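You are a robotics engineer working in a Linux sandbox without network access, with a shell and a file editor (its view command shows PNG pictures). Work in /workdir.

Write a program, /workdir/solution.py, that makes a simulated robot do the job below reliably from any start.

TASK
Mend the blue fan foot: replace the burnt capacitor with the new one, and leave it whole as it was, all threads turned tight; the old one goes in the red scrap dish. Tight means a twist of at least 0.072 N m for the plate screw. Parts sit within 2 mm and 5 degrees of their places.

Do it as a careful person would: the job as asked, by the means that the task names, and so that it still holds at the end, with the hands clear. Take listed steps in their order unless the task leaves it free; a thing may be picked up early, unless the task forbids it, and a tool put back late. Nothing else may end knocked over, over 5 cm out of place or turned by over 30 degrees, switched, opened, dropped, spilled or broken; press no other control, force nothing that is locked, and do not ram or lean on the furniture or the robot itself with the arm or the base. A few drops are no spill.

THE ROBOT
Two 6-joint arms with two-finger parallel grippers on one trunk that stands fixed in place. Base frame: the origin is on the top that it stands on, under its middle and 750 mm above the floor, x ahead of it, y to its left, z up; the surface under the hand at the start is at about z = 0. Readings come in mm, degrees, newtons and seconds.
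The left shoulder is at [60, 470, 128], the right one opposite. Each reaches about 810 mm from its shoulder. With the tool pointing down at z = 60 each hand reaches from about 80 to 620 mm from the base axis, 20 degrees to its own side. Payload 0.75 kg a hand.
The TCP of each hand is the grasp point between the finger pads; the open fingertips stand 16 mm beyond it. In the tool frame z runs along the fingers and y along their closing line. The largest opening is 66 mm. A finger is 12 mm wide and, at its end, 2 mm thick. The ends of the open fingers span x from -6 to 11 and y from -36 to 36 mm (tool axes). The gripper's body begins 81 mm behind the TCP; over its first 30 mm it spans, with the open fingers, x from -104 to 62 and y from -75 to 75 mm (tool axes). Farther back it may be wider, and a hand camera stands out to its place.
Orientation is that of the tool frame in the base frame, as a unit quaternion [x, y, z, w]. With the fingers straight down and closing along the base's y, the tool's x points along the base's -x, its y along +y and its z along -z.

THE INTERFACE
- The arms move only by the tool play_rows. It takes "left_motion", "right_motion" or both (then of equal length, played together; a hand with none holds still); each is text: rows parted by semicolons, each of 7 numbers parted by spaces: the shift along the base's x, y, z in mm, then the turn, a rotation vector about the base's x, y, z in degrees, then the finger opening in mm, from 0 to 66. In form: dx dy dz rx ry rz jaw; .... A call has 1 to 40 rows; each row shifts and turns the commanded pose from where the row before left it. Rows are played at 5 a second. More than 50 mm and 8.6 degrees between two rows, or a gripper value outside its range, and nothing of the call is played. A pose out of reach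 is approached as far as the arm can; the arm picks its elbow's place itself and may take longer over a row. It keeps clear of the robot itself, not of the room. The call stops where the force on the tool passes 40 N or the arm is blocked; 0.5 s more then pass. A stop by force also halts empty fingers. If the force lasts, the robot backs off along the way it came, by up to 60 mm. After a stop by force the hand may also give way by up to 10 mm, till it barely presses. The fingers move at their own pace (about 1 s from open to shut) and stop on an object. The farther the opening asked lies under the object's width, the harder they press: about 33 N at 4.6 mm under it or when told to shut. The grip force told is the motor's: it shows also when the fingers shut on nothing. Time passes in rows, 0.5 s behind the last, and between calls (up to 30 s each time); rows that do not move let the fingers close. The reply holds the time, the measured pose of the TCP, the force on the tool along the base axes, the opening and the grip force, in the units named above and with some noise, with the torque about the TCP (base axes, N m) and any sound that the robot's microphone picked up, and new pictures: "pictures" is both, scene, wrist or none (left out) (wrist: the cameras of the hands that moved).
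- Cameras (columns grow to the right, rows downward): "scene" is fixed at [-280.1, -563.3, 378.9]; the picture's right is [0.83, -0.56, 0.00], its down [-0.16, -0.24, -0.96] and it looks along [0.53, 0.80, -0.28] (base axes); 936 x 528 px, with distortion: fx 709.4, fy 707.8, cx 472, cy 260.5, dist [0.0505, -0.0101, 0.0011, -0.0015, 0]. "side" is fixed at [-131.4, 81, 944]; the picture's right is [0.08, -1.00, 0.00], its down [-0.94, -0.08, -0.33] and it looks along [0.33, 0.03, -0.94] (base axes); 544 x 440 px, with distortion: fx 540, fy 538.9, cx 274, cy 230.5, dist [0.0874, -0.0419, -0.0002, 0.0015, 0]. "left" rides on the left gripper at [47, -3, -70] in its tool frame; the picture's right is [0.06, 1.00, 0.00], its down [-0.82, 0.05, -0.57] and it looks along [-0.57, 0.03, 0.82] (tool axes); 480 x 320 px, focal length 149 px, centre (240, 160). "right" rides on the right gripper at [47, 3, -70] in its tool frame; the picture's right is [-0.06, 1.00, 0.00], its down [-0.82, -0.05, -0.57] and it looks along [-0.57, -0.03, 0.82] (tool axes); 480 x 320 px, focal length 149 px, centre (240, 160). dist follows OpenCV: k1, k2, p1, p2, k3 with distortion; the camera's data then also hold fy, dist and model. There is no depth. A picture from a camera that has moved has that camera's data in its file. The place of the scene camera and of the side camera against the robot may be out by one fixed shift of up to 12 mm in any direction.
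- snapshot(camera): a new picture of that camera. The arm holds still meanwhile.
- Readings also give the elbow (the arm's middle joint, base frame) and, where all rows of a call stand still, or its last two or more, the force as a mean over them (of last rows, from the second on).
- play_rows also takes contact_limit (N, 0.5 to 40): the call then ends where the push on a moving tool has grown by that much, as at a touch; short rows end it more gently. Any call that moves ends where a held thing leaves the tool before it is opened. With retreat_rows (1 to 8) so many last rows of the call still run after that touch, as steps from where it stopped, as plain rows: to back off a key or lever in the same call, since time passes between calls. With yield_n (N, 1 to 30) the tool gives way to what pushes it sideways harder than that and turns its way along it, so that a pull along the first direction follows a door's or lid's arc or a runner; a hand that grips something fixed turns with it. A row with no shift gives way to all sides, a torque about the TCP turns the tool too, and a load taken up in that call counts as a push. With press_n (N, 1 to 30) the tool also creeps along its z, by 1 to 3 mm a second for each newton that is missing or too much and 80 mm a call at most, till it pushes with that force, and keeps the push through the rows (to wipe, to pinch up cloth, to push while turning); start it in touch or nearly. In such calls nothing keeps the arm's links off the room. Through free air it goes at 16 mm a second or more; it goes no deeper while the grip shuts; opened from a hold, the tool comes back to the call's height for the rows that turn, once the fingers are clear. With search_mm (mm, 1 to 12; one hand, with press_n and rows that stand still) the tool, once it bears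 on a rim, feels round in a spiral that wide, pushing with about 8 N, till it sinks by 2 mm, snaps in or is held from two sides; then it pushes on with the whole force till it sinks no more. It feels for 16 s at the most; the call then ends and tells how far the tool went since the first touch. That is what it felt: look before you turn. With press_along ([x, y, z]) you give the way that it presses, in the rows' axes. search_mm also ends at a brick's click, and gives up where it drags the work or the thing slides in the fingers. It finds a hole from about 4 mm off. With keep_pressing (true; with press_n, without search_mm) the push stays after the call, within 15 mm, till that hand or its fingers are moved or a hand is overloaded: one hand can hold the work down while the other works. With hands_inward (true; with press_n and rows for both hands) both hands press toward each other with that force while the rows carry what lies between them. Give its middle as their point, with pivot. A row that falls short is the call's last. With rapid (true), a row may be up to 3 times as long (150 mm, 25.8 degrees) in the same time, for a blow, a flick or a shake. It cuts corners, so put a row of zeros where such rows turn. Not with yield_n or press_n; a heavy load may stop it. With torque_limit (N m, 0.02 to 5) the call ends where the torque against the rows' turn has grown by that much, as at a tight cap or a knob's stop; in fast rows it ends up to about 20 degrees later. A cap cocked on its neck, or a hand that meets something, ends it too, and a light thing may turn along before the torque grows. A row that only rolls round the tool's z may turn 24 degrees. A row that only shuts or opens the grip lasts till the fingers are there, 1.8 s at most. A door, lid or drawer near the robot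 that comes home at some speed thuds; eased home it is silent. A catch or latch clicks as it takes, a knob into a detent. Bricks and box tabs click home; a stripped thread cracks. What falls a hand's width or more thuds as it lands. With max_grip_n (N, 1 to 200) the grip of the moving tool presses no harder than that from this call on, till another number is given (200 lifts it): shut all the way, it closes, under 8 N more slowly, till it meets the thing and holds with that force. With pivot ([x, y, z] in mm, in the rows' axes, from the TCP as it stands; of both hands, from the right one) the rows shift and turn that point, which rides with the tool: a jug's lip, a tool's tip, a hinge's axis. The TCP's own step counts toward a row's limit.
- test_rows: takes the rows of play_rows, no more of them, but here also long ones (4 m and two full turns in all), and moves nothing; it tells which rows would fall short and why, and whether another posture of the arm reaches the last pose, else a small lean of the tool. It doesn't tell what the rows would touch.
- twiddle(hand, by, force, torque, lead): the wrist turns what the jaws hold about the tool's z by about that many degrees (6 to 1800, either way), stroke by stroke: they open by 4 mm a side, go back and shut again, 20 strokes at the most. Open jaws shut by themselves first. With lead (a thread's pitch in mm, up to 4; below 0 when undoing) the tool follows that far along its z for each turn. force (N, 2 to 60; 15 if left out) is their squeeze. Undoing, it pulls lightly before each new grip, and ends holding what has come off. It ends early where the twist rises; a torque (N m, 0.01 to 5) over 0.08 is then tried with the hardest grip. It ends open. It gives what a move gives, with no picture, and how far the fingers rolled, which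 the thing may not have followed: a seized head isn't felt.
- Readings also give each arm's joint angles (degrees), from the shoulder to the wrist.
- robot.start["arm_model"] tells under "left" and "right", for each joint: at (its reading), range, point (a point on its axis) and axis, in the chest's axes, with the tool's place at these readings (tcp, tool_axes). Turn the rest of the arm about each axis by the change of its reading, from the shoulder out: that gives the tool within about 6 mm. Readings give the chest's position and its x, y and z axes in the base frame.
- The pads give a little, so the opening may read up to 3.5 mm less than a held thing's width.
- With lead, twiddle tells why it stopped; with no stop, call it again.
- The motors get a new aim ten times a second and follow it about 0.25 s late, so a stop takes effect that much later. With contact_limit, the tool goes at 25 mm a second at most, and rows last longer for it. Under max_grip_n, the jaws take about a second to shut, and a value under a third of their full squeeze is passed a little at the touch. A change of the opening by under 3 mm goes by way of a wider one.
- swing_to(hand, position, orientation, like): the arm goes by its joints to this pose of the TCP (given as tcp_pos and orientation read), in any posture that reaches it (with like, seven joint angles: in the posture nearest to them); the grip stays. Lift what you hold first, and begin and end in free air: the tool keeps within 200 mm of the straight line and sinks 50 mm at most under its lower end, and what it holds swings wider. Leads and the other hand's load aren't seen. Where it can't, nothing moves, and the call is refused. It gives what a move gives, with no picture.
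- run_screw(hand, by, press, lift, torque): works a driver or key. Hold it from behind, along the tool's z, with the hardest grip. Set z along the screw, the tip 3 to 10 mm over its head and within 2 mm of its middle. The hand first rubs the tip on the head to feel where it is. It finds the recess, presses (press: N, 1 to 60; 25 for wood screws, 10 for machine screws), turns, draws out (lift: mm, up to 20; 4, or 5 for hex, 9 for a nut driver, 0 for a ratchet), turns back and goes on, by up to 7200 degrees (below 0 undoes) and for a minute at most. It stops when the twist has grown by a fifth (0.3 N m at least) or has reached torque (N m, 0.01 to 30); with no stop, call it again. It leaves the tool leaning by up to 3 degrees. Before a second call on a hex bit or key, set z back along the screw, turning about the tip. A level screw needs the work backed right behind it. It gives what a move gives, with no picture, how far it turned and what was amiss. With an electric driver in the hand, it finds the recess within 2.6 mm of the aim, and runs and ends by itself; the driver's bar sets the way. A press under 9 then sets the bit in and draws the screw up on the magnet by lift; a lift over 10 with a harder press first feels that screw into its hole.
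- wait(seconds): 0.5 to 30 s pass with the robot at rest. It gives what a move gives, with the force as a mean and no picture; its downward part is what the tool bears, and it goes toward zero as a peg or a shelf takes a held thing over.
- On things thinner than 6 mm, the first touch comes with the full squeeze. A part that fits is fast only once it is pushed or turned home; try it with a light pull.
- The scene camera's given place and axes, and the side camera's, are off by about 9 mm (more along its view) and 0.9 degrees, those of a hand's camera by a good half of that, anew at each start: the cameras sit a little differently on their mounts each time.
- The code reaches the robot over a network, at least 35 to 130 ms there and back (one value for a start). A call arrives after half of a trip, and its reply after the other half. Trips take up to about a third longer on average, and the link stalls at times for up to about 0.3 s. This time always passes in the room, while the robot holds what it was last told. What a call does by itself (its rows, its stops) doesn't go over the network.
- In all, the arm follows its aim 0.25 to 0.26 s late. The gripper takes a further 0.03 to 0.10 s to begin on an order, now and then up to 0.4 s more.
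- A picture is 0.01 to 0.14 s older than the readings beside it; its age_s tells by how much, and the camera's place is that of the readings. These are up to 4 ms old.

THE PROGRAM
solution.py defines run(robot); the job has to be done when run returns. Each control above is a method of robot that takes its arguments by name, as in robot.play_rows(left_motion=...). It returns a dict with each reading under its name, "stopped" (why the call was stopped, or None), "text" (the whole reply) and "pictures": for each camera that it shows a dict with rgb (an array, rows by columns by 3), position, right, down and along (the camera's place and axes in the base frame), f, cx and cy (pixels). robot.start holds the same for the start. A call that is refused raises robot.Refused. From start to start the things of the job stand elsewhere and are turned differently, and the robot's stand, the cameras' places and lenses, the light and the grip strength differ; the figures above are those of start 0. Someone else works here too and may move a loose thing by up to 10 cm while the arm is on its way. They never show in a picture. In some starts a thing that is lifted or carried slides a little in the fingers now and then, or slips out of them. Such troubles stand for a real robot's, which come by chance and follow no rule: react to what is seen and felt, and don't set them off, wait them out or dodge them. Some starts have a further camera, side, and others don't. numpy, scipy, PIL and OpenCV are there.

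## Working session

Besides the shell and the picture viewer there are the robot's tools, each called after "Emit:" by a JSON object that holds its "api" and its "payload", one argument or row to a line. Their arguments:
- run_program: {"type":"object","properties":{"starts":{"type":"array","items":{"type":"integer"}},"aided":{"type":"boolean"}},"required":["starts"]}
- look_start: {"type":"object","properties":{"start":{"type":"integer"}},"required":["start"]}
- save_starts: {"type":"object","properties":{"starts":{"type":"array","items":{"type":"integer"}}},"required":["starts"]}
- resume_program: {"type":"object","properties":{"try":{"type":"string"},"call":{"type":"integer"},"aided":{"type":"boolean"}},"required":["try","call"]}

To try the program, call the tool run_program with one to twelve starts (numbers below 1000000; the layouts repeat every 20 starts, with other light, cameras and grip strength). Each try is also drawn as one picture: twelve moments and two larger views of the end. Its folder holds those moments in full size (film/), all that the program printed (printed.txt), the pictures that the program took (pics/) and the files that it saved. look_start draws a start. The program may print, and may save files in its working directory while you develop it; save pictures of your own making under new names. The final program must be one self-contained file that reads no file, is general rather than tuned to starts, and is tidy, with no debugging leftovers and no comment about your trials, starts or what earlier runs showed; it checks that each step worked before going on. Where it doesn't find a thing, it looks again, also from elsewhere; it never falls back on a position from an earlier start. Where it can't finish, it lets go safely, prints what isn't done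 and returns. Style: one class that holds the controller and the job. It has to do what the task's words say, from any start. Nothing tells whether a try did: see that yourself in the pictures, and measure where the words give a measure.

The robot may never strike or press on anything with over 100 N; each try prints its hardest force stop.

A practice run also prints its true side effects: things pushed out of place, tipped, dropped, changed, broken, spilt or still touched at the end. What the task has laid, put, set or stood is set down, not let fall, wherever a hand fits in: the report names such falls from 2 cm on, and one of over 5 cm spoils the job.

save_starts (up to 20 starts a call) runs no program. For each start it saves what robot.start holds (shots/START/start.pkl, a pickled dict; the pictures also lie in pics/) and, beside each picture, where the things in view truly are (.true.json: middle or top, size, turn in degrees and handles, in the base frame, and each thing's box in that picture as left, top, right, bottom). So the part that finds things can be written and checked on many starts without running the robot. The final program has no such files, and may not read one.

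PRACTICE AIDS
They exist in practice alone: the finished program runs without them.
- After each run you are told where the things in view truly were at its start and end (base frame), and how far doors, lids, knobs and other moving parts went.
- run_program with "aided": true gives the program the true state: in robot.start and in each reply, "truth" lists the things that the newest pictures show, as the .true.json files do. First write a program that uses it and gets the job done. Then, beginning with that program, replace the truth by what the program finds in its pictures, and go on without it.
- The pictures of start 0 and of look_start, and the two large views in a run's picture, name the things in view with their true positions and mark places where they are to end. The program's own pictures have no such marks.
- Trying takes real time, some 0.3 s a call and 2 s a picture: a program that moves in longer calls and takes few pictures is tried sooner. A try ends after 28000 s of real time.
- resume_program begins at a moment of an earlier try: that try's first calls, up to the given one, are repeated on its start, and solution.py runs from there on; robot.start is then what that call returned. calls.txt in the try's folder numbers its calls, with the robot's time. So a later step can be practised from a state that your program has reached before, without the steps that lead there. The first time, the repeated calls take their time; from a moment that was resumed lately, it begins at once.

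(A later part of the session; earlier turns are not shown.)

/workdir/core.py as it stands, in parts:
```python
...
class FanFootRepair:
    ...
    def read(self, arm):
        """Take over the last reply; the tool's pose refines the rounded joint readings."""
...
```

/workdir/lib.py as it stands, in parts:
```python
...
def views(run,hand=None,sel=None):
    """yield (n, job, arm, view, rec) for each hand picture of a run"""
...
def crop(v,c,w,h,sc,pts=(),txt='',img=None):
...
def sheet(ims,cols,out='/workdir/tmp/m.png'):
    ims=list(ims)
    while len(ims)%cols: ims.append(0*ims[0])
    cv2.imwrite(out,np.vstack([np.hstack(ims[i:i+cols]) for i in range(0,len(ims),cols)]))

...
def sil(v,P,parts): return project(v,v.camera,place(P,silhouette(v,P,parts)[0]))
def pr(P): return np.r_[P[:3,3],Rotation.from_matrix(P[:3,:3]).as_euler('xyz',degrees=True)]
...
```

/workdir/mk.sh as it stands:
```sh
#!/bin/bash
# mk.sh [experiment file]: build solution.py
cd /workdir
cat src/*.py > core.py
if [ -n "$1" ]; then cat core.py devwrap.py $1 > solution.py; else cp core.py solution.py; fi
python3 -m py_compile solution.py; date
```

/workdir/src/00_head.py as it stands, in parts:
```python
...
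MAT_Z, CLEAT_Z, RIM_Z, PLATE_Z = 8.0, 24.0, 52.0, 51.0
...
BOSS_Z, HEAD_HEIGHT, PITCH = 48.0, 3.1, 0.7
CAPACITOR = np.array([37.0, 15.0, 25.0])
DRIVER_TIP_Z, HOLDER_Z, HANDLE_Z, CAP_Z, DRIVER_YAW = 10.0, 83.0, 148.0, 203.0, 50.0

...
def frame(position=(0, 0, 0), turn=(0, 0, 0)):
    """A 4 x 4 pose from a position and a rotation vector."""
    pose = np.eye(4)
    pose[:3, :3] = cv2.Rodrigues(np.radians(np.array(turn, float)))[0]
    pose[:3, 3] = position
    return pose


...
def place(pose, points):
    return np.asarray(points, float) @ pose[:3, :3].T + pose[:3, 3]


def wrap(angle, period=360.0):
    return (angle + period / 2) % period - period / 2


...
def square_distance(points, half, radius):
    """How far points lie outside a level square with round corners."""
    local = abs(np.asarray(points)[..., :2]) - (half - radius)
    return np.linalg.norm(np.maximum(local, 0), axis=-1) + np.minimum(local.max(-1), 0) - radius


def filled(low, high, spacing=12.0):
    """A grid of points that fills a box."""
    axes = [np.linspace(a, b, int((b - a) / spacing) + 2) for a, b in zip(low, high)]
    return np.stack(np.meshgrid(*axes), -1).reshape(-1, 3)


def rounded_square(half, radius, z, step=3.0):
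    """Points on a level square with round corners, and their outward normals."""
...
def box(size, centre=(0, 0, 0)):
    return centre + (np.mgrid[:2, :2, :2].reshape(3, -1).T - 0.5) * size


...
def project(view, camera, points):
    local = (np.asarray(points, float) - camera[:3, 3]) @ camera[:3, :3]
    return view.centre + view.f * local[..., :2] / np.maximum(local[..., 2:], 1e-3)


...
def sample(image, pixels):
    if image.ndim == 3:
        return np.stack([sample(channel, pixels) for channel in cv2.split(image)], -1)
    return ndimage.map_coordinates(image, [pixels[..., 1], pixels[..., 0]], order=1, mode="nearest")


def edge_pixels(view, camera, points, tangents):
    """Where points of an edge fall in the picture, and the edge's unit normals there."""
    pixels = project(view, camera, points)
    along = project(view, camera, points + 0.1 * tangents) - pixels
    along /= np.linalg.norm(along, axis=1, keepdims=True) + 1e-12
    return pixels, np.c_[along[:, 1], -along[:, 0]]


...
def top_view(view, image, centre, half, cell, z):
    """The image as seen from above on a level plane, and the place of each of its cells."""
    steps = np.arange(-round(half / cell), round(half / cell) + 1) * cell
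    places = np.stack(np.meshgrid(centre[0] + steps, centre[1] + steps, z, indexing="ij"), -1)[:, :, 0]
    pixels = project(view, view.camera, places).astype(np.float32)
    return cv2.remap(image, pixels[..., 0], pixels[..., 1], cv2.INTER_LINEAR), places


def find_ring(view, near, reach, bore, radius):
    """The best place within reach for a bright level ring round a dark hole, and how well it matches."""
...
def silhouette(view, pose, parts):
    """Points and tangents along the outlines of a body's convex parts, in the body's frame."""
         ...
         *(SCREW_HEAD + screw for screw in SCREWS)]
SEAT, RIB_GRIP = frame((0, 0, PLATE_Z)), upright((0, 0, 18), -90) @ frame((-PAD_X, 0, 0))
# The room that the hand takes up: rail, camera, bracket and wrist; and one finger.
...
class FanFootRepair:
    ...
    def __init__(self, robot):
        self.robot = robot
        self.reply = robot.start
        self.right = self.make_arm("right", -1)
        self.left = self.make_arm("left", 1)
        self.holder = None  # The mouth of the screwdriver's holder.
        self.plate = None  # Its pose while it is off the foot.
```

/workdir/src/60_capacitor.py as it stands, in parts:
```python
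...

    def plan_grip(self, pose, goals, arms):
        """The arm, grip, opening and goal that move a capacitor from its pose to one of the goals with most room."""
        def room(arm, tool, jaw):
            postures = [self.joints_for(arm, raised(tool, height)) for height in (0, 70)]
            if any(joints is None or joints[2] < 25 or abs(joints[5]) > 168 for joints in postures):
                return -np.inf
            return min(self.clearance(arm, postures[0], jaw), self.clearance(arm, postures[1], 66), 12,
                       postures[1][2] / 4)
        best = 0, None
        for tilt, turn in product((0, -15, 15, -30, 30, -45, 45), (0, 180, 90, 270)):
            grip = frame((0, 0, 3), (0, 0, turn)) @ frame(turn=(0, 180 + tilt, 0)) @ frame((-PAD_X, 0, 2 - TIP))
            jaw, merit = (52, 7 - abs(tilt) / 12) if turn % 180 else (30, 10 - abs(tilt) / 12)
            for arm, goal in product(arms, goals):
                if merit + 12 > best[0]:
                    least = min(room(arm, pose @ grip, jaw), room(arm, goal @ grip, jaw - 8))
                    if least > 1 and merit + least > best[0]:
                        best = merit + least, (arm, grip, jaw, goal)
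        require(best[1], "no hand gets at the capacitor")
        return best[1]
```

Emit:
{"api": "run_program", "payload": {
  "starts": [101,102,103,105,106],
  "aided": true
}}

```text
start 101: the program ran to its end; ended at 157 s after 94 calls; force stops 0; side effects: none; picture: runs/032_start101/film.png
truly, at the start (base frame, mm): bottom plate middle [185.0, 30.0, 55.0], turned -90.0 degrees; new capacitor middle [323.0, -64.0, 13.0], turned 53.0 degrees; plate screw middle [130.0, 85.0, 47.0], turned -90.0 degrees; plate screw middle [240.0, 85.0, 47.0], turned -90.0 degrees; plate screw middle [130.0, -25.0, 47.0], turned -90.0 degrees; plate screw middle [240.0, -25.0, 47.0], turned -90.0 degrees; red scrap dish top [240.0, 176.0, 12.0], turned 151.0 degrees; cross screwdriver middle [255.0, -175.0, 112.0], turned 173.0 degrees; blue fan foot middle [185.0, 30.0, 30.0], turned -90.0 degrees; repair tray middle [185.0, 30.0, 42.0], turned -90.0 degrees; fan foot leaflet middle [472.0, 103.0, 133.0], turned -89.0 degrees; red scrap dish middle [240.0, 176.0, 17.0], turned 151.0 degrees
truly, at the end (base frame, mm): bottom plate middle [184.0, 29.0, 55.0], turned -92.0 degrees; new capacitor middle [323.0, -64.0, 13.0], turned 53.0 degrees; plate screw middle [131.0, 86.0, 47.0], turned -92.0 degrees; plate screw middle [241.0, 82.0, 47.0], turned -92.0 degrees; plate screw middle [128.0, -24.0, 47.0], turned -92.0 degrees; plate screw middle [237.0, -28.0, 47.0], turned 153.0 degrees; red scrap dish top [240.0, 174.0, 12.0], turned 150.0 degrees; cross screwdriver middle [254.0, -176.0, 112.0], turned -151.0 degrees; red scrap dish middle [240.0, 174.0, 17.0], turned 150.0 degrees; fan foot leaflet middle [472.0, 103.0, 133.0],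 turned -89.0 degrees; repair tray middle [184.0, 29.0, 42.0], turned -90.0 degrees; blue fan foot middle [184.0, 29.0, 30.0], turned -92.0 degrees; blue work shorts middle [391.0, -455.0, 29.0], its own corners (two of the hem, then the upper outer ends) [[356.0, -501.0, 2.0], [453.0, -490.0, 1.0], [458.0, -496.0, 35.0], [391.0, -542.0, 1.0]], the middle of its top edge [479.0, -444.0, 55.0], 24% lying open

start 102: the program ran to its end; ended at 176 s after 116 calls; force stops 0; side effects: none; picture: runs/032_start102/film.png
truly, at the start (base frame, mm): bottom plate middle [185.0, 30.0, 55.0], turned -90.0 degrees; new capacitor middle [229.0, -117.0, 21.0], turned 30.0 degrees; plate screw middle [130.0, 85.0, 47.0], turned -90.0 degrees; plate screw middle [240.0, 85.0, 47.0], turned -90.0 degrees; plate screw middle [130.0, -25.0, 47.0], turned -90.0 degrees; plate screw middle [240.0, -25.0, 47.0], turned -90.0 degrees; red scrap dish top [126.0, 179.0, 12.0], turned -60.0 degrees; cross screwdriver middle [257.0, -175.0, 112.0], turned 176.0 degrees; blue fan foot middle [185.0, 30.0, 30.0], turned -90.0 degrees; repair tray middle [185.0, 30.0, 42.0], turned -90.0 degrees; fan foot leaflet middle [466.0, 172.0, 133.0], turned -96.0 degrees; red scrap dish middle [126.0, 179.0, 17.0], turned -60.0 degrees
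truly, at the end (base frame, mm): bottom plate middle [185.0, 29.0, 55.0], turned -90.0 degrees; new capacitor middle [228.0, -119.0, 21.0], turned 29.0 degrees; plate screw middle [130.0, 84.0, 47.0], turned -90.0 degrees; plate screw middle [240.0, 84.0, 47.0], turned -90.0 degrees; plate screw middle [130.0, -26.0, 47.0], turned -90.0 degrees; plate screw middle [240.0, -26.0, 47.0], turned 175.0 degrees; red scrap dish top [126.0, 178.0, 12.0], turned -60.0 degrees; cross screwdriver middle [254.0, -180.0, 112.0], turned -157.0 degrees; fan foot leaflet middle [466.0, 172.0, 133.0], turned -96.0 degrees; repair tray middle [185.0, 29.0, 42.0], turned -90.0 degrees; blue fan foot middle [185.0, 29.0, 30.0], turned -90.0 degrees; blue work shorts middle [390.0, -455.0, 29.0], its own corners (two of the hem, then the upper outer ends) [[356.0, -501.0, 2.0], [452.0, -490.0, 1.0], [458.0, -496.0, 35.0], [391.0, -542.0, 1.0]], the middle of its top edge [479.0, -444.0, 55.0], 24% lying open

start 103: the program ran to its end; ended at 161 s after 97 calls; force stops 0; side effects: none; picture: runs/032_start103/film.png
truly, at the start (base frame, mm): bottom plate middle [185.0, 30.0, 55.0], turned -90.0 degrees; new capacitor middle [340.0, -65.0, 13.0], turned 160.0 degrees; plate screw middle [130.0, 85.0, 47.0], turned -90.0 degrees; plate screw middle [240.0, 85.0, 47.0], turned -90.0 degrees; plate screw middle [130.0, -25.0, 47.0], turned -90.0 degrees; plate screw middle [240.0, -25.0, 47.0], turned -90.0 degrees; red scrap dish top [137.0, 180.0, 12.0], turned 98.0 degrees; blue work shorts middle [390.0, -455.0, 29.0], its own corners (two of the hem, then the upper outer ends) [[356.0, -501.0, 2.0], [452.0, -490.0, 1.0], [458.0, -496.0, 35.0],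 [391.0, -542.0, 1.0]], the middle of its top edge [479.0, -444.0, 55.0], 24% lying open; fan foot leaflet middle [466.0, 115.0, 133.0], turned -90.0 degrees; cross screwdriver middle [255.0, -175.0, 112.0], turned 173.0 degrees; red scrap dish middle [137.0, 180.0, 17.0], turned 98.0 degrees; blue fan foot middle [185.0, 30.0, 30.0], turned -90.0 degrees; repair tray middle [185.0, 30.0, 42.0], turned -90.0 degrees
truly, at the end (base frame, mm): bottom plate middle [185.0, 29.0, 55.0], turned -91.0 degrees; new capacitor middle [340.0, -65.0, 13.0], turned 160.0 degrees; plate screw middle [131.0, 85.0, 47.0], turned -91.0 degrees; plate screw middle [241.0, 83.0, 47.0], turned -91.0 degrees; plate screw middle [128.0, -25.0, 47.0], turned -91.0 degrees; plate screw middle [238.0, -27.0, 47.0], turned 170.0 degrees; red scrap dish top [137.0, 179.0, 12.0], turned 98.0 degrees; cross screwdriver middle [254.0, -177.0, 112.0], turned -135.0 degrees; repair tray middle [185.0, 29.0, 42.0], turned -90.0 degrees; blue fan foot middle [185.0, 29.0, 30.0], turned -91.0 degrees; fan foot leaflet middle [466.0, 115.0, 133.0], turned -90.0 degrees; red scrap dish middle [137.0, 179.0, 17.0], turned 98.0 degrees; blue work shorts middle [390.0, -455.0, 29.0], its own corners (two of the hem, then the upper outer ends) [[356.0, -501.0, 2.0], [452.0, -490.0, 1.0], [458.0, -496.0, 35.0], [391.0, -542.0, 1.0]], the middle of its top edge [479.0, -444.0, 55.0], 24% lying open

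start 105: the program ran to its end; ended at 139 s after 94 calls; force stops 0; side effects: none; picture: runs/032_start105/film.png
truly, at the start (base frame, mm): bottom plate middle [185.0, 30.0, 55.0], turned -90.0 degrees; new capacitor middle [320.0, -15.0, 13.0], turned -86.0 degrees; plate screw middle [130.0, 85.0, 47.0], turned -90.0 degrees; plate screw middle [240.0, 85.0, 47.0], turned -90.0 degrees; plate screw middle [130.0, -25.0, 47.0], turned -90.0 degrees; plate screw middle [240.0, -25.0, 47.0], turned -90.0 degrees; red scrap dish top [255.0, 215.0, 12.0], turned -90.0 degrees; cross screwdriver middle [257.0, -175.0, 112.0], turned 176.0 degrees; blue fan foot middle [185.0, 30.0, 30.0], turned -90.0 degrees; repair tray middle [185.0, 30.0, 42.0], turned -90.0 degrees; fan foot leaflet middle [459.0, 144.0, 133.0], turned -86.0 degrees; red scrap dish middle [255.0, 215.0, 17.0], turned -90.0 degrees
truly, at the end (base frame, mm): bottom plate middle [185.0, 30.0, 55.0], turned -90.0 degrees; new capacitor middle [320.0, -15.0, 13.0], turned -86.0 degrees; plate screw middle [130.0, 85.0, 47.0], turned -90.0 degrees; plate screw middle [240.0, 85.0, 47.0], turned -90.0 degrees; plate screw middle [130.0, -25.0, 47.0], turned -90.0 degrees; plate screw middle [240.0, -25.0, 47.0], turned -90.0 degrees; red scrap dish top [255.0, 215.0, 12.0], turned -90.0 degrees; cross screwdriver middle [256.0, -174.0, 112.0], turned -174.0 degrees; red scrap dish middle [255.0, 215.0, 17.0], turned -90.0 degrees; fan foot leaflet middle [459.0, 144.0, 133.0], turned -86.0 degrees; repair tray middle [185.0, 30.0, 42.0], turned -90.0 degrees; blue fan foot middle [185.0, 30.0, 30.0], turned -90.0 degrees; blue work shorts middle [390.0, -455.0,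 29.0], its own corners (two of the hem, then the upper outer ends) [[356.0, -501.0, 2.0], [452.0, -490.0, 1.0], [458.0, -496.0, 35.0], [391.0, -542.0, 1.0]], the middle of its top edge [479.0, -444.0, 55.0], 24% lying open

start 106: the program ran to its end; ended at 135 s after 94 calls; force stops 0; side effects: none; picture: runs/032_start106/film.png
truly, at the start (base frame, mm): bottom plate middle [185.0, 30.0, 55.0], turned -90.0 degrees; new capacitor middle [337.0, 8.0, 13.0], turned 95.0 degrees; plate screw middle [130.0, 85.0, 47.0], turned -90.0 degrees; plate screw middle [240.0, 85.0, 47.0], turned -90.0 degrees; plate screw middle [130.0, -25.0, 47.0], turned -90.0 degrees; plate screw middle [240.0, -25.0, 47.0], turned -90.0 degrees; red scrap dish top [218.0, 185.0, 12.0], turned 9.0 degrees; cross screwdriver middle [257.0, -175.0, 112.0], turned 176.0 degrees; blue fan foot middle [185.0, 30.0, 30.0], turned -90.0 degrees; repair tray middle [185.0, 30.0, 42.0], turned -90.0 degrees; fan foot leaflet middle [470.0, 69.0, 133.0], turned -90.0 degrees; red scrap dish middle [218.0, 185.0, 17.0], turned 9.0 degrees
truly, at the end (base frame, mm): bottom plate middle [185.0, 30.0, 55.0], turned -90.0 degrees; new capacitor middle [337.0, 8.0, 13.0], turned 95.0 degrees; plate screw middle [130.0, 85.0, 47.0], turned -90.0 degrees; plate screw middle [240.0, 85.0, 47.0], turned -90.0 degrees; plate screw middle [130.0, -25.0, 47.0], turned -90.0 degrees; plate screw middle [240.0, -25.0, 47.0], turned -90.0 degrees; red scrap dish top [218.0, 185.0, 12.0], turned 9.0 degrees; cross screwdriver middle [258.0, -174.0, 112.0], turned 177.0 degrees; repair tray middle [185.0, 30.0, 42.0], turned -90.0 degrees; blue fan foot middle [185.0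, 30.0, 30.0], turned -90.0 degrees; red scrap dish middle [218.0, 185.0, 17.0], turned 9.0 degrees; fan foot leaflet middle [470.0, 69.0, 133.0], turned -90.0 degrees; blue work shorts middle [390.0, -455.0, 29.0], its own corners (two of the hem, then the upper outer ends) [[356.0, -501.0, 2.0], [452.0, -490.0, 1.0], [458.0, -496.0, 35.0], [391.0, -542.0, 1.0]], the middle of its top edge [479.0, -444.0, 55.0], 24% lying open
```

```bash
cd /workdir && for f in runs/032_*/dbg.txt; do echo $f; grep -v -E "look" $f | cut -c1-300; done
```

```text
runs/032_start101/dbg.txt
[  68.51 -205.53   83.00] [  1.10  -2.46 137.83]
-47:0.04 -53:0.01 -58:0.05 -62:0.07 -68:0.04 -72:0.04 -78:0.07 -84:0.08 -89:0.03 -95:0.09 -101:0.10 -107:0.09 -113:0.09 -119:0.11 -125:0.08 -131:0.14 -142:0.18 -154:0.23 -166:0.26 -176:0.41 -178:0.29 174:0.41 163:0.44 153:0.53
[  69.51 -206.53   83.00] 0.3705938160419464 [  0.70  -2.10 137.83]
#91 home t 152.0 [  69.55 -205.79  148.79] [48.90  0.15 -0.86] F [ 0.00 -7.10  8.50] Mz 0.02 o 27.4
    cross s 254 -176 112 y-151 t87
runs/032_start102/dbg.txt
[  77.61 -204.95   83.00] [  2.88   2.86 137.96]
-51:0.03 -56:0.07 -62:0.06 -68:0.01 -72:0.06 -78:0.04 -84:0.03 -87:0.07 -90:0.07 -95:0.08 -100:0.12 -106:0.17 -112:0.20 -118:0.24 -124:0.24 -130:0.30 -141:0.41 -153:0.46 -160:0.48 -162:0.52 -173:0.62 178:0.66 175:0.35 173:0.40
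[  73.11 -207.95   83.00] 0.3650312125682831 [ -1.53   0.66 137.96]
[  73.61 -206.95   83.00] 0.36324381828308105 [ -0.17   0.74 137.96]
#113 home t 171.7 [  74.07 -207.70  145.69] [49.97  0.61 -0.55] F [4.20 3.90 4.00] Mz 0.03 o 26.8
    cross s 254 -180 112 y-157 t88
runs/032_start103/dbg.txt
[  72.91 -204.61   83.00] [  1.64  -1.31 137.43]
-41:0.00 -47:0.03 -54:0.04 -59:0.06 -66:0.02 -71:0.04 -77:0.05 -84:0.02 -89:0.10 -95:0.09 -100:0.10 -106:0.14 -112:0.17 -118:0.22 -124:0.24 -130:0.30 -141:0.36 -153:0.46 -158:0.44 -162:0.53 -173:0.65 176:0.67 171:0.54 170:0.72
[  73.41 -207.11   83.00] 0.4086742103099823 [  2.29  -2.40 137.43]
#94 home t 156.6 [  73.47 -204.39  144.96] [49.66  0.26 -0.72] F [ 2.10 -0.20  1.20] Mz 0.03 o 26.2
    cross s 254 -177 112 y-135 t87
runs/032_start105/dbg.txt
[  76.43 -204.10   83.00] [  2.91   0.67 137.02]
[  73.93 -204.60   83.00] 0.2928677201271057 [  3.02   0.93 137.02]
#51 home t 76.2 [  76.77 -203.41  146.89] [49.76 -0.03 -0.25] F [-0.30 -1.80  6.70] Mz 0.01 o 27.0
    cross s 257 -174 112 y-178 t86
[  76.51 -203.22   83.00] [  3.44   0.17 137.60]
[  73.01 -204.22   83.00] 0.29256871342658997 [  3.04   0.54 137.60]
#91 home t 133.8 [  75.67 -202.99  147.87] [49.66  0.30 -0.43] F [ 2.00 -0.80  7.30] Mz 0.03 o 27.2
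    cross s 256 -174 112 y-174 t86
runs/032_start106/dbg.txt
[  76.21 -204.09   83.00] [  3.99   1.13 138.30]
[  73.21 -204.59   83.00] 0.42432472109794617 [  3.99   1.13 138.30]
#52 home t 76.0 [  76.13 -203.14  148.20] [50.16  0.08 -0.16] F [ 0.00 -2.10  7.00] Mz 0.01 o 27.6
    cross s 257 -174 112 y-179 t86
[  77.47 -203.10   83.00] [  4.06   2.19 137.70]
[  72.97 -204.60   83.00] 0.3944428265094757 [  4.06   2.33 137.70]
#91 home t 130.1 [  77.11 -203.25  147.89] [50.30  0.29 -0.16] F [0.00 0.50 4.40] Mz 0.02 o 27.4
    cross s 258 -174 112 y177 t86
```

```bash
cd /workdir && for r in 020_start40 021_start40; do sed -n '/^RESUME/,$p' runs/$r/solution.py | tail -n 32 | cut -c1-220; done; cut -c1-170 runs/021_start40/dbg.txt | head -50
```

```text
RESUME=('019_start40',117)
Z=np.zeros(6)
def snap(d,a): d.robot.snapshot(camera=a.name)
def main(d):
    a=d.right
    g=lambda x,y,z: upright((x,y,z),90)@frame((-3,0,0))
    d.settle(a,g(0,0,75),1.0,5); d.move(a,g(0,0,66.5),learn=False); d.set_jaw(a,0,pictures='wrist'); d.show(a,'grip')
    for z in (72,80,95):
        d.move(a,g(0,0,z),5); d.show(a,'lift'); snap(d,a); dbg(d.true('plate','fan foot'))
    d.robot.snapshot(camera='scene')
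    d.move(a,g(-35,-190,100),15); snap(d,a); d.robot.snapshot(camera='scene'); dbg(d.true('plate'))
    a=d.left
    d.move(a,upright((0,60,200),-90),jaw=66); d.move(a,upright((0,30,130),-90)); d.look(a); dbg([t for t in d.robot.truth if 'screw' not in t['name'] and 'dish' not in t['name']])
    d.move(a,upright((0,15,100),-90)); d.look(a)
    d.move(a,upright((0,15,110),0)); d.look(a)
    d.move(a,upright((-40,15,90),0)); d.look(a)
#124 grip t 390.6 [ 0.79  5.52 70.43] [89.94  0.88 -0.25] F [0.40 2.20 2.40] Mz 0.02 o 13.6
#125 lift t 391.8 [-0.33  4.65 72.87] [90.05  0.42 -0.16] F [ 0.20 -0.10 -2.80] Mz 0.06 o 13.4
[('bottom pl', 185.0, 28.0, 57.0, -90.0, 0), ('plate scr', 130.0, 83.0, 52.0, -42.0, 0), ('plate scr', 239.0, 84.0, 52.0, 21.0, 0), ('plate scr', 131.0, -27.0, 52.0, -45.
#127 lift t 393.8 [-0.46  4.06 76.92] [90.14  0.09 -0.06] F [ 0.90  3.90 -3.00] Mz 0.04 o 13.4
[('bottom pl', 185.0, 27.0, 61.0, -90.0, 0), ('plate scr', 130.0, 83.0, 54.0, -44.0, 0), ('plate scr', 240.0, 84.0, 54.0, 21.0, 0), ('plate scr', 131.0, -27.0, 53.0, -45.
#129 lift t 396.2 [ 0.58  2.47 92.32] [89.83 -0.04 -0.07] F [ 0.90  2.80 -1.50] Mz 0.0 o 13.4
[('bottom pl', 186.0, 25.0, 77.0, -90.0, 0), ('plate scr', 131.0, 82.0, 69.0, -44.0, 0), ('plate scr', 241.0, 82.0, 69.0, 21.0, 0), ('plate scr', 131.0, -28.0, 69.0, -49.
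[('bottom pl', 152.0, -159.0, 89.0, -90.0, 2), ('plate scr', 97.0, -103.0, 83.0, -44.0, 2), ('plate scr', 207.0, -102.0, 84.0, 21.0, 2), ('plate scr', 98.0, -213.0, 80.0,
#137 look left 0.90 [ 0.50  1.11  0.13  0.01  0.15 -0.48]
[{'name': 'bottom plate', 'centre': [152.0, -160.0, 89.0], 'size': [149.0, 149.0, 13.0], 'yaw': -90.0, 'tilt': 2, 'foot_top_z': [80.0, 98.0]}, {'name': 'new capacitor', '
#139 look left 0.70 [-0.04  4.07 -0.37 -1.27  0.08 -0.41]
#141 look left 0.93 [-0.35 -1.62  0.16  0.14 -0.12 -0.17]
#143 look left 0.92 [ 0.14 -1.19  0.44  0.21  0.16 -0.25]
```

```bash
cd /workdir && for r in 018_start0 020_start0; do tail -n 26 runs/$r/solution.py | cut -c1-200;  cut -c1-150 runs/$r/dbg.txt | tail -n 22; done
```

```text
    def save(s):
        s.robot.log[-1]['state']=s.state(); pickle.dump(s.robot.log,open('log.pkl','wb'))
    def show(s,arm,tag=''):
        P=s.pose(arm)
        dbg('#%d'%s.robot.n,tag,'t',s.reply['t'],P[:3,3],Rotation.from_matrix((P@frame(turn=(0,180,0)))[:3,:3]).as_euler('zxy',degrees=True),'F',arm.force,'Mz',arm.moment[2],'o',arm.opening)
    def true(s,*n): return [(t['name'][:9],*t['centre'],t.get('yaw'),t.get('tilt')) for t in s.robot.truth if any(k in t['name'] for k in n) and 'centre' in t]
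    def look(s,arm,*a,**k):
        v=super().look(arm,*a,**k); dbg('#%d'%s.robot.n,'look',arm.name,'%.2f'%v.agreed,v.surprise); return v
    def move(s,arm,goal,*a,**k):
        r=super().move(arm,goal,*a,**k)
        with open('moves.txt','a') as f: print('#%d'%s.robot.n,arm.name,goal[:3,3],gap(s.pose(arm),goal),arm.lead[:3],arm.force,file=f)
        return r
def run(robot):
    d=Dev(robot,globals().get('RESUME'))
    try: main(d)
    finally: d.save()
RESUME=('017_start0',61)
def main(d):
    a=d.right
    Z=np.zeros(6)
    sc=lambda: dbg([t for t in d.true('plate screw') if t[1]>200 and t[2]<0])
    d.show(a)
    d.play(a,d.roll_rows(a,70,0,23.5)); d.show(a)
    for lim in (0.02,0.04,0.06,0.08,0.10,0.13,0.16):
        ok=d.play(a,d.roll_rows(a,80 if lim==0.02 else 30,0,4),torque_limit=lim,pictures='wrist'); d.show(a,str(lim)); sc()
        if ok: break
#61  t 228.1 [ 55.51 -55.95  64.91] [170.08   0.03  -0.06] F [-0.50 -0.10  0.90] Mz -0.01 o 7.8
#62  t 229.4 [ 54.98 -56.16  65.13] [100.51  -0.15  -0.01] F [ 0.60 -1.60 -0.60] Mz 0.05 o 7.8
  ! 63 play_rows ['stopped in row 16 (right hand): the torque grew by the amount asked; the commanded pose is now the measured one']
#63 0.02 t 235.5 [ 54.98 -56.23  64.77] [46.73 -0.27 -0.02] F [0.50 0.60 0.20] Mz -0.09 o 7.7
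[('plate scr', 240.0, -26.0, 47.0, -52.0, 0)]
  ! 64 play_rows ['stopped in row 3 (right hand): the torque grew by the amount asked; the commanded pose is now the measured one']
#64 0.04 t 236.7 [ 55.01 -56.21  64.76] [42.70 -0.22 -0.01] F [0.00 0.40 0.50] Mz -0.09 o 7.8
[('plate scr', 240.0, -26.0, 47.0, -58.0, 0)]
  ! 65 play_rows ['stopped in row 3 (right hand): the torque grew by the amount asked; the commanded pose is now the measured one']
#65 0.06 t 238.1 [ 55.01 -56.22  64.75] [37.28 -0.22  0.01] F [ 0.60 -0.10  0.00] Mz -0.07 o 7.8
[('plate scr', 240.0, -26.0, 47.0, -65.0, 0)]
#66 0.08 t 241.1 [ 54.91 -56.23  64.86] [ 7.97 -0.27  0.02] F [ 0.10 -1.00 -0.20] Mz 0.08 o 7.8
[('plate scr', 240.0, -26.0, 47.0, -68.0, 0)]
    T=[t for t in d.robot.start['truth'] if 'driver' in t['name']][0]
    c=np.array(T['centre'])-O; h=np.array(T['handles'][0])-O; u=(h-c)/np.linalg.norm(h-c)
    p=c+u*(gz-c[2])/u[2]; dbg('driver',c,h,p)
    G=nudge(upright(p,60),np.r_[0,0,0,np.degrees(np.cross([0,0,1],u))])
    d.move(a,upright((20,-80,265),60),jaw=66); d.move(a,upright((p[0],p[1],265),60))
    d.move(a,G@frame((0,0,-80))); snap(d,a)
    d.settle(a,G,1.0,4); d.set_jaw(a,0); d.show(a,'grip')
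    L=d.pose(a)[2,3]-10
    d.move(a,G@frame((0,0,-95))); snap(d,a)
    d.move(a,upright((60,-110,L+100),60)); d.move(a,upright((60,-100,L+70),60)); d.look(a)
    return L
def main(d):
    S=int(os.getcwd().split('start')[-1]); a=d.right
    O=np.array([t for t in d.robot.start['truth'] if 'bottom plate' in t['name']][0]['centre'])*[1,1,0]
    d.calibrate(a); L=d.L=pick_driver(d,a,O,{0:150,20:150,40:175}[S])
    d.move(a,upright((55,-70,L+65),60)); d.look(a)
    d.settle(a,upright((55,-55,L+60),60)); snap(d,a); d.robot.snapshot(camera='scene'); d.show(a,'over')
    if S==0:
        for by,tq in ((-90,None),(200,0.04),(100,0.08),(100,0.12)):
            k=dict(torque=tq) if tq else {}
            d.take(d.robot.run_screw(hand='right',by=by,press=8,lift=4,**k)); d.show(a,'rs'); snap(d,a); d.robot.snapshot(camera='scene');dbg(screws(d))
    else:
        d.play(a,[(Z,0)]*10,press_n=6,pictures='both'); d.show(a,'press')
        for lim in (0.04,0.06,0.08,0.10,0.13,0.16,0.2,0.25):
            ok=d.play(a,d.roll_rows(a,110 if lim<0.05 else 40,0,5),torque_limit=lim,press_n=6,pictures='both'); d.show(a,str(lim)); dbg(screws(d))
            if ok: break
#8 look right 0.95 [-1.52 -0.75 -0.13  0.16 -0.64  0.24]
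#10 look right 0.92 [ 0.40  0.28  0.06 -0.08  0.19  0.06]
#12 look right 0.96 [-1.62 -1.50  0.21 -0.12 -0.39 -0.07]
#14 look right 0.93 [ 0.21  0.41  0.17  0.03 -0.02 -0.10]
driver [  70.00 -205.00  112.00] [  73.00 -205.00  169.00] [  72.00 -205.00  150.00]
#22 grip t 35.1 [  72.95 -205.66  149.83] [59.93 -0.12  2.84] F [ 0.90 -0.10 -0.40] Mz -0.05 o 27.5
#27 look right 0.92 [ 0.58  0.41  1.78 -0.13 -0.17  0.01]
#29 look right 0.82 [-0.03  0.45 -0.21  0.19 -0.10 -0.14]
#38 over t 53.6 [ 54.80 -54.72 199.29] [60.05  0.06  0.05] F [-0.50  0.00 -0.30] Mz -0.05 o 27.4
  ! 39 run_screw ['turned: 0.0', 'stopped: the bit has slid off the head']
#39 rs t 78.0 [ 53.29 -68.09 147.90] [71.05 31.62 -2.00] F [ 1.30 -0.20 -2.70] Mz -0.03 o 25.1
[(130.0, 85.0, 47.0, -90.0, 0), (240.0, 85.0, 47.0, -90.0, 0), (130.0, -25.0, 47.0, -90.0, 0), (240.0, -25.0, 47.0, -90.0, 0)]
  ! 42 run_screw ['turned: 0.0', 'stopped: the bit has slid off the head']
#42 rs t 99.2 [ 32.05 -41.55 111.55] [ 55.43   9.62 -37.27] F [ 0.80  4.60 -2.00] Mz 0.03 o 23.7
[(133.0, 85.0, 47.0, -90.0, 0), (243.0, 84.0, 47.0, -90.0, 0), (132.0, -25.0, 47.0, -90.0, 0), (242.0, -26.0, 47.0, -90.0, 0)]
  ! 45 run_screw ['turned: 0.0', 'stopped: the bit has slid off the head']
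#45 rs t 126.2 [63.22 -8.32 94.89] [-138.87   44.84  -63.17] F [ 0.90  2.80 -3.50] Mz -0.01 o 23.4
[(131.0, 81.0, 47.0, -88.0, 0), (241.0, 83.0, 47.0, -89.0, 0), (133.0, -29.0, 47.0, -89.0, 0), (243.0, -27.0, 47.0, -89.0, 0)]
  ! 48 run_screw ['turned: 0.0', 'stopped: the bit has slid off the head']
#48 rs t 148.8 [ 97.24   8.08 104.50] [-134.91   49.93  -30.98] F [-0.50  5.40 -0.70] Mz -0.64 o 23.4
[(131.0, 81.0, 47.0, -88.0, 0), (241.0, 83.0, 47.0, -89.0, 0), (133.0, -29.0, 47.0, -89.0, 0), (242.0, -27.0, 47.0, -89.0, 0)]
```

```bash
cd /workdir && python3 - <<'EOF'
p='/workdir/src/60_capacitor.py'; s=open(p).read()
s=s.replace('''    def plan_grip(''','''    def see_capacitor(self, view, near, reach):
        """The pose of the dark standing block that fits best within reach of a place, and its contrast."""
        image = np.log(view.light + 10)
        plan, places = top_view(view, image, near, reach + 30, 2.0, 20)
        dark = cv2.GaussianBlur(plan, (0, 0), 9) - cv2.GaussianBlur(plan, (0, 0), 4)
        likely = ((dark == cv2.dilate(dark, np.ones((9, 9)))) & (top_view(view, view.free, near, reach + 30, 2.0, 20)[0] > 0)
                  & (np.linalg.norm(places[..., :2] - near[:2], axis=2) < reach) & (square_distance(places, 80, 30) > 5)
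                  & (abs(places[..., 0] - 40) < 190))
        for thing, size in ((self.dish, DISH), (self.plate, (150, 150))):
            if thing is not None:
                likely &= (abs(place(np.linalg.inv(thing), places)[..., :2]) / size).max(2) > 0.5
        shifts, best = filled((-8, -8, 0), (8, 8, 0), 1.7)[::2], (None, 0.0)
        for x, y, _ in places[likely][np.argsort(-dark[likely])[:10]]:
            ground = MAT_Z if abs(x) < TRAY[0] / 2 and abs(y) < TRAY[1] / 2 else 0
            for yaw in range(0, 180, 9):
                pose = frame((x, y, ground + CAPACITOR[2] / 2), (0, 0, yaw))
                points, tangents = silhouette(view, pose, BLOCK)
                normals = 1.7 * edge_pixels(view, view.camera, place(pose, points), tangents @ pose[:3, :3].T)[1]
                pixels = project(view, view.camera, place(pose, points) + shifts[:, None])
                contrast = (np.clip(sample(image, pixels + normals) - sample(image, pixels - normals), -0.4, 0.4)
                            * sample(view.free, pixels)).mean(1) / 0.4
                if contrast.max() > best[1]:
                    best = frame(shifts[contrast.argmax()]) @ pose, contrast.max()
        return best

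    def plan_grip(''')
open(p,'w').write(s)
p='/workdir/src/00_head.py'; s=open(p).read()
s=s.replace("CAPACITOR = np.array([37.0, 15.0, 25.0])\n","CAPACITOR, DISH, TRAY = (37.0, 15.0, 25.0), (92.0, 72.0), (240.0, 500.0)\n")
s=s.replace("SEAT, RIB_GRIP =","BLOCK = [box(CAPACITOR)]\nSEAT, RIB_GRIP =")
s=s.replace("        self.plate = None  #","        self.dish = None\n        self.plate = None  #")
open(p,'w').write(s)
EOF
./mk.sh e.py; cat > tmp/a.py <<'EOF'
from lib import *
import time
ims=[]
for s in (101,102,107,108,110,112,118,119):
    V=list((n,v,a.name,j.pose(a),j) for n,j,a,v,r in views(f'028_start{s}'))
    L=pickle.load(open(f'runs/028_start{s}/log.pkl','rb')); T={t['name']:t for r in L[36:] for t in r.get('truth',[])}
    c=np.array(T['new capacitor']['centre'])-np.array(T['blue fan foot']['centre'])*[1,1,0]
    VL=[v for v in V if v[2]=='left']
    print(s,c,T['new capacitor']['yaw']%180)
    for n,v,nm,P,j in VL[-2:]+V[-11:-9]:
        t=time.time(); p,sc=j.see_capacitor(v,P[:3,3],230)
        print('    ',n,pr(p)[[0,1,5]],'%.2f'%sc,'OK' if np.linalg.norm(p[:2,3]-c[:2])<10 else '','%.1fs'%(time.time()-t))
        ims.append(crop(v,project(v,v.camera,p[:3,3]),60,60,3,[sil(v,p,BLOCK)[::2]],txt='%d %.2f'%(s,sc)))
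sheet(ims,8)
for run in glob.glob('runs/032*'):
    for n,j,a,v,r in views(run[5:]):
        if abs(j.pose(a)[0,3]-15)<3: print(run,[(lambda q:(q[0][:2],round(q[1],2)))(find_ring(v,np.array([74,-204,83.]),14,4,R)) for R in (18,10)]); break
EOF
./py tmp/a.py
```

```text
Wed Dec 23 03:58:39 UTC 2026
101 [134.00 -29.00  13.00] 63.0
     37 [ 84.03  68.52 135.00] 0.73  0.4s
     39 [93.05 61.19 99.00] 0.73  0.3s
     56 [136.10 -30.76  54.00] 0.84 OK 0.2s
     58 [ 85.49 -64.47  54.00] 0.87  0.2s
102 [  45.00 -145.00   21.00] 30.0
     40 [-13.12 142.29 117.00] 0.71  0.2s
     42 [-33.47 186.67 117.00] 0.76  0.2s
     59 [  45.96 -147.02   27.00] 0.97 OK 0.2s
     61 [  44.96 -144.70   27.00] 0.93 OK 0.2s
107 [  64.00 -140.00   21.00] 79.0
     40 [-130.11   54.33   90.00] 0.73  0.2s
     42 [ 47.12 162.31 117.00] 0.62  0.2s
     59 [  67.16 -139.30   81.00] 1.00 OK 0.2s
     61 [  63.72 -138.88   81.00] 0.97 OK 0.2s
108 [  -1.00 -198.00   21.00] 71.0
     38 [-133.47   59.20   90.00] 0.72  0.3s
     40 [ -1.75 116.57  99.00] 0.67  0.3s
     57 [ 85.21 -62.81  54.00] 0.82  0.2s
     59 [ 85.46 -59.78  63.00] 0.86  0.2s
110 [  -9.00 -209.00   21.00] 85.0
     38 [-131.92   59.50   90.00] 0.67  0.2s
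     40 [ 11.31 136.95 126.00] 0.62  0.3s
     57 [ 84.57 -67.08  54.00] 0.71  0.2s
     59 [ 87.17 -61.96  63.00] 0.85  0.2s
112 [ -2.00 145.00  21.00] 89.0
     37 [-132.73   64.85   90.00] 0.68  0.3s
     39 [  1.02 144.18  81.00] 0.79 OK 0.3s
     56 [  5.34 139.84 135.00] 0.92 OK 0.3s
     58 [ 87.01 -60.97  63.00] 0.82  0.3s
118 [ -47.00 -111.00   21.00] 38.0
     37 [  1.87 162.18  81.00] 0.79  0.3s
     39 [  0.34 165.47  81.00] 0.81  0.3s
     56 [-71.67 131.29  81.00] 0.79  0.2s
     58 [ -45.14 -112.97   36.00] 0.91 OK 0.3s
119 [ 14.00 111.00  21.00] 160.0
     37 [ 87.24  63.00 117.00] 0.75  0.2s
     39 [ 13.81 106.25 171.00] 0.84 OK 0.2s
     56 [ 87.25 -57.84  63.00] 0.80  0.2s
     58 [ 84.70 -59.71  63.00] 0.82  0.2s
runs/032_start102 [(array([  74.50, -205.50]), 0.32), (array([  75.00, -205.00]), 0.61)]
runs/032_start101 [(array([  70.00, -205.00]), 0.34), (array([  70.00, -205.00]), 0.56)]
runs/032_start103 [(array([  74.50, -205.00]), 0.38), (array([  74.50, -205.00]), 0.54)]
runs/032_start105 [(array([  73.00, -204.50]), 0.27), (array([  73.50, -204.50]), 0.4)]
runs/032_start106 [(array([  72.50, -204.50]), 0.35), (array([  73.00, -204.50]), 0.53)]
```

View /workdir/tmp/m.png

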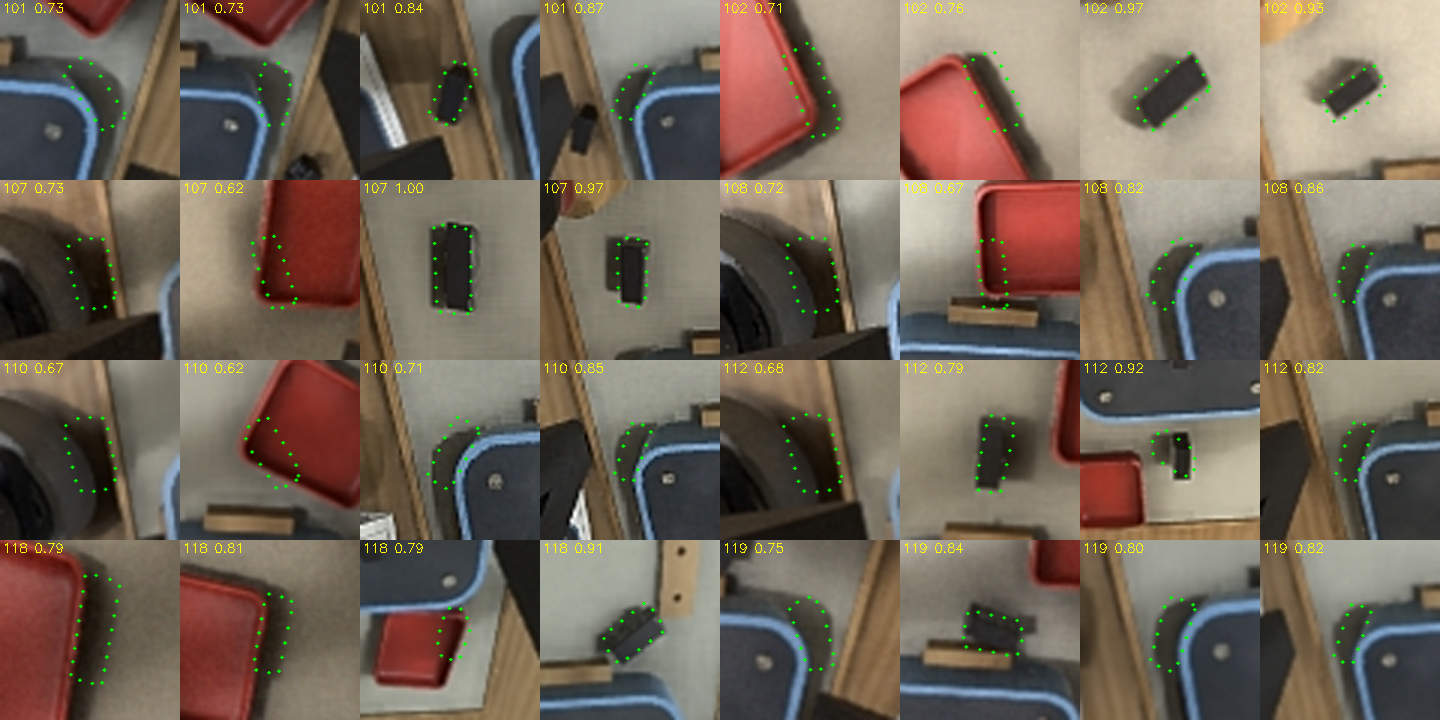

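```bash
cd /workdir && cat > tmp/a.py <<'EOF'
from lib import *
ims=[];D=[]
for s in (101,102,107,108,110,112,118,119):
    V=list((n,v,a.name,j.pose(a),j) for n,j,a,v,r in views(f'028_start{s}'))
    L=pickle.load(open(f'runs/028_start{s}/log.pkl','rb')); T={t['name']:t for r in L[36:] for t in r.get('truth',[])}
    O=np.array(T['blue fan foot']['centre'])*[1,1,0]
    c=np.array(T['new capacitor']['centre'])-O; C=frame(c,(0,0,T['new capacitor']['yaw'])); dish=frame(T['red scrap dish']['centre']-O,(0,0,T['red scrap dish']['yaw']))
    VL=[v for v in V if v[2]=='left']; row=[]
    for n,v,nm,P,j in VL[-3:]+V[-12:-7]:
        px=project(v,v.camera,c); vis=sample(v.free,project(v,v.camera,place(C,BLOCK[0]))).min()>0.5 and np.linalg.norm(c[:2]-P[:2,3])<200
        D.append((s,n,v,P,C,dish,vis))
        if vis: row.append(crop(v,px,48,48,3.75,txt='%d %d'%(s,n),img=255*np.clip(v.colour[...,::-1]/160,0,1)**0.7))
    ims+=(row+[0*row[0]]*4)[:4]
sheet(ims,8); pickle.dump(D,open('tmp/caps.pkl','wb'))
EOF
./py tmp/a.py
```

```text
(no output)
```

View /workdir/tmp/m.png

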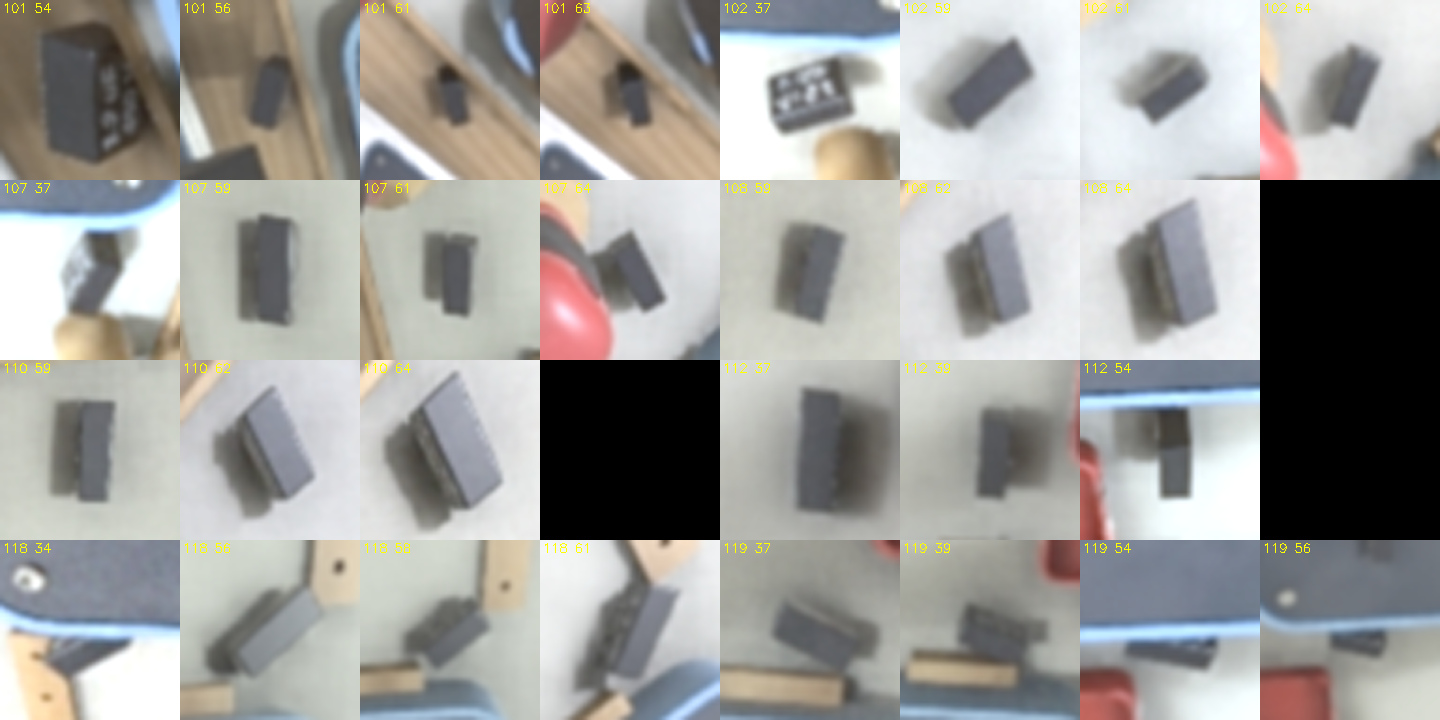

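```bash
cd /workdir && cat > tmp/b.py <<'EOF'
from lib import *
import time
D=pickle.load(open('tmp/caps.pkl','rb'))
def cover(view, points):
    mask=np.zeros(view.light.shape,np.uint8)
    return cv2.fillConvexPoly(mask, cv2.convexHull(np.int32(np.clip(project(view,view.camera,points),-3000,3000))),1)
FOOT=np.vstack([rounded_square(80,30,z,10)[0] for z in (MAT_Z,RIM_Z)])
def see(view, near, reach, W=0.15):
    cool=np.log(view.colour+10)@np.float32([-0.3,-0.7-W,1])
    free=view.free*(1-cover(view,FOOT))*(view.red<0.05)*(view.blue<0.9)
    best=None,0
    x,y=np.mgrid[-18:19,-18:19]*1.5
    for ground in (MAT_Z,0):
        plan,places=top_view(view,cool,near,reach,1.5,ground+25)
        ok=top_view(view,free,near,reach,1.5,ground+25)[0]
        here=((abs(places[...,:2])<np.array(TRAY)/2).all(2)==(ground>0))&(abs(places[...,0]-50)<170)
        for yaw in range(0,180,9):
            u,v,_=place(frame(turn=(0,0,-yaw)),np.stack([x,y,0*x],-1)).transpose(2,0,1)
            mean=lambda im,m: cv2.filter2D(im,-1,np.float32(m/m.sum()))
            inside=(abs(u)<17)&(abs(v)<6)
            m=mean(plan,inside); sd=np.sqrt(np.maximum(mean(plan**2,inside)-m**2,0))
            sides=np.array([m-mean(plan,b) for s in(-1,1) for b in ((abs(s*u-21.5)<2)&(abs(v)<7),(abs(s*v-10.5)<2)&(abs(u)<18))])
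            score=(sides.min(0)+sides.mean(0))/2/(sd+0.015)*here*(mean(ok,inside)>0.9)*(sides.min(0)>0.02)
            i=np.unravel_index(score.argmax(),score.shape)
            if score[i]>best[1]: best=frame(places[i]-[0,0,12.5],(0,0,yaw)),score[i]
    return best
for W in (0.1,0.2,0.4):
  out=[];bad=[];ims=[]
  for s,n,v,P,C,dish,vis in D:
    p,sc=see(v,P[:3,3],200,W)
    if p is None: continue
    e=pr(p)-pr(C); e[5]=wrap(e[5],180)
    if np.linalg.norm(e[:2])<10: out.append('%d/%d %.1f'%(s,n,sc))
    else:
        bad.append((round(float(sc),1),s,n,bool(vis))); ims.append((sc,crop(v,project(v,v.camera,p[:3,3]),60,60,3,[sil(v,p,BLOCK)[::2]],txt='%d %.2f'%(s,sc))))
  print(W,out,'\n  bad',sorted(bad)[::-1][:8],'\n  missed',[b for b in bad if b[3]])
  if W==0.2: sheet([i for s,i in sorted(ims,key=lambda q:-q[0])[:8]],8)
EOF
time ./py tmp/b.py
```

```text
0.1 ['101/54 5.5', '101/56 4.3', '101/58 2.2', '101/61 3.1', '101/63 3.4', '102/59 3.1', '107/37 2.2', '107/59 3.8', '107/61 3.3', '107/64 3.1', '107/66 3.6', '108/59 3.4', '108/62 4.3', '108/64 4.6', '110/59 4.2', '110/62 4.3', '110/64 4.6', '112/37 3.3', '112/39 2.8', '112/54 2.0', '118/56 2.6', '118/58 2.9', '118/61 3.5', '118/63 3.6', '119/37 3.7'] 
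  bad [(4.8, 119, 34, False), (3.5, 101, 37, False), (3.4, 118, 54, False), (3.2, 110, 38, False), (3.1, 102, 66, True), (3.0, 119, 63, False), (3.0, 112, 61, False), (3.0, 107, 40, False)] 
  missed [(2.9, 102, 37, True), (2.6, 102, 61, True), (3.0, 102, 64, True), (3.1, 102, 66, True), (2.6, 118, 34, True), (2.7, 119, 39, True), (2.7, 119, 54, True), (1.4, 119, 56, True)]
0.2 ['101/54 6.0', '101/56 4.9', '101/58 2.6', '101/61 3.3', '101/63 3.4', '102/37 2.6', '102/59 4.1', '102/61 2.8', '102/64 3.0', '102/66 3.2', '107/37 2.9', '107/59 4.4', '107/61 3.9', '107/64 3.8', '107/66 4.4', '108/59 3.8', '108/62 4.5', '108/64 4.0', '110/59 4.6', '110/62 3.8', '112/37 3.6', '112/39 3.2', '118/58 3.0', '118/61 3.1', '118/63 3.5', '119/37 4.4', '119/39 2.7'] 
  bad [(5.5, 119, 34, False), (4.2, 118, 54, False), (3.8, 101, 37, False), (3.7, 119, 63, False), (3.4, 110, 64, True), (3.3, 102, 42, False), (3.2, 110, 38, False), (3.1, 118, 34, True)] 
  missed [(3.4, 110, 64, True), (2.8, 112, 54, True), (3.1, 118, 34, True), (2.5, 118, 56, True), (2.9, 119, 54, True), (1.8, 119, 56, True)]
0.4 ['101/54 6.6', '101/56 5.8', '101/58 3.0', '101/61 3.2', '102/37 3.2', '102/59 5.2', '102/61 3.4', '102/64 3.6', '102/66 3.7', '107/37 3.0', '107/59 5.1', '107/61 4.9', '107/64 4.8', '107/66 5.4', '108/59 4.3', '108/62 3.3', '108/64 2.9', '110/59 4.9', '110/62 2.7', '112/37 4.1', '112/39 3.9', '118/58 2.7', '118/61 2.7', '119/37 5.5', '119/39 3.2', '119/56 2.9'] 
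  bad [(5.6, 119, 34, False), (5.5, 118, 54, False), (4.6, 101, 37, False), (4.1, 102, 42, False), (4.0, 118, 34, True), (3.7, 107, 42, False), (3.5, 112, 63, False), (3.5, 101, 63, True)] 
  missed [(3.5, 101, 63, True), (3.1, 110, 64, True), (2.5, 112, 54, True), (4.0, 118, 34, True), (2.4, 118, 56, True), (2.7, 118, 63, True), (3.3, 119, 54, True)]
real	6m54.553s
user	6m26.920s
sys	0m1.575s
```

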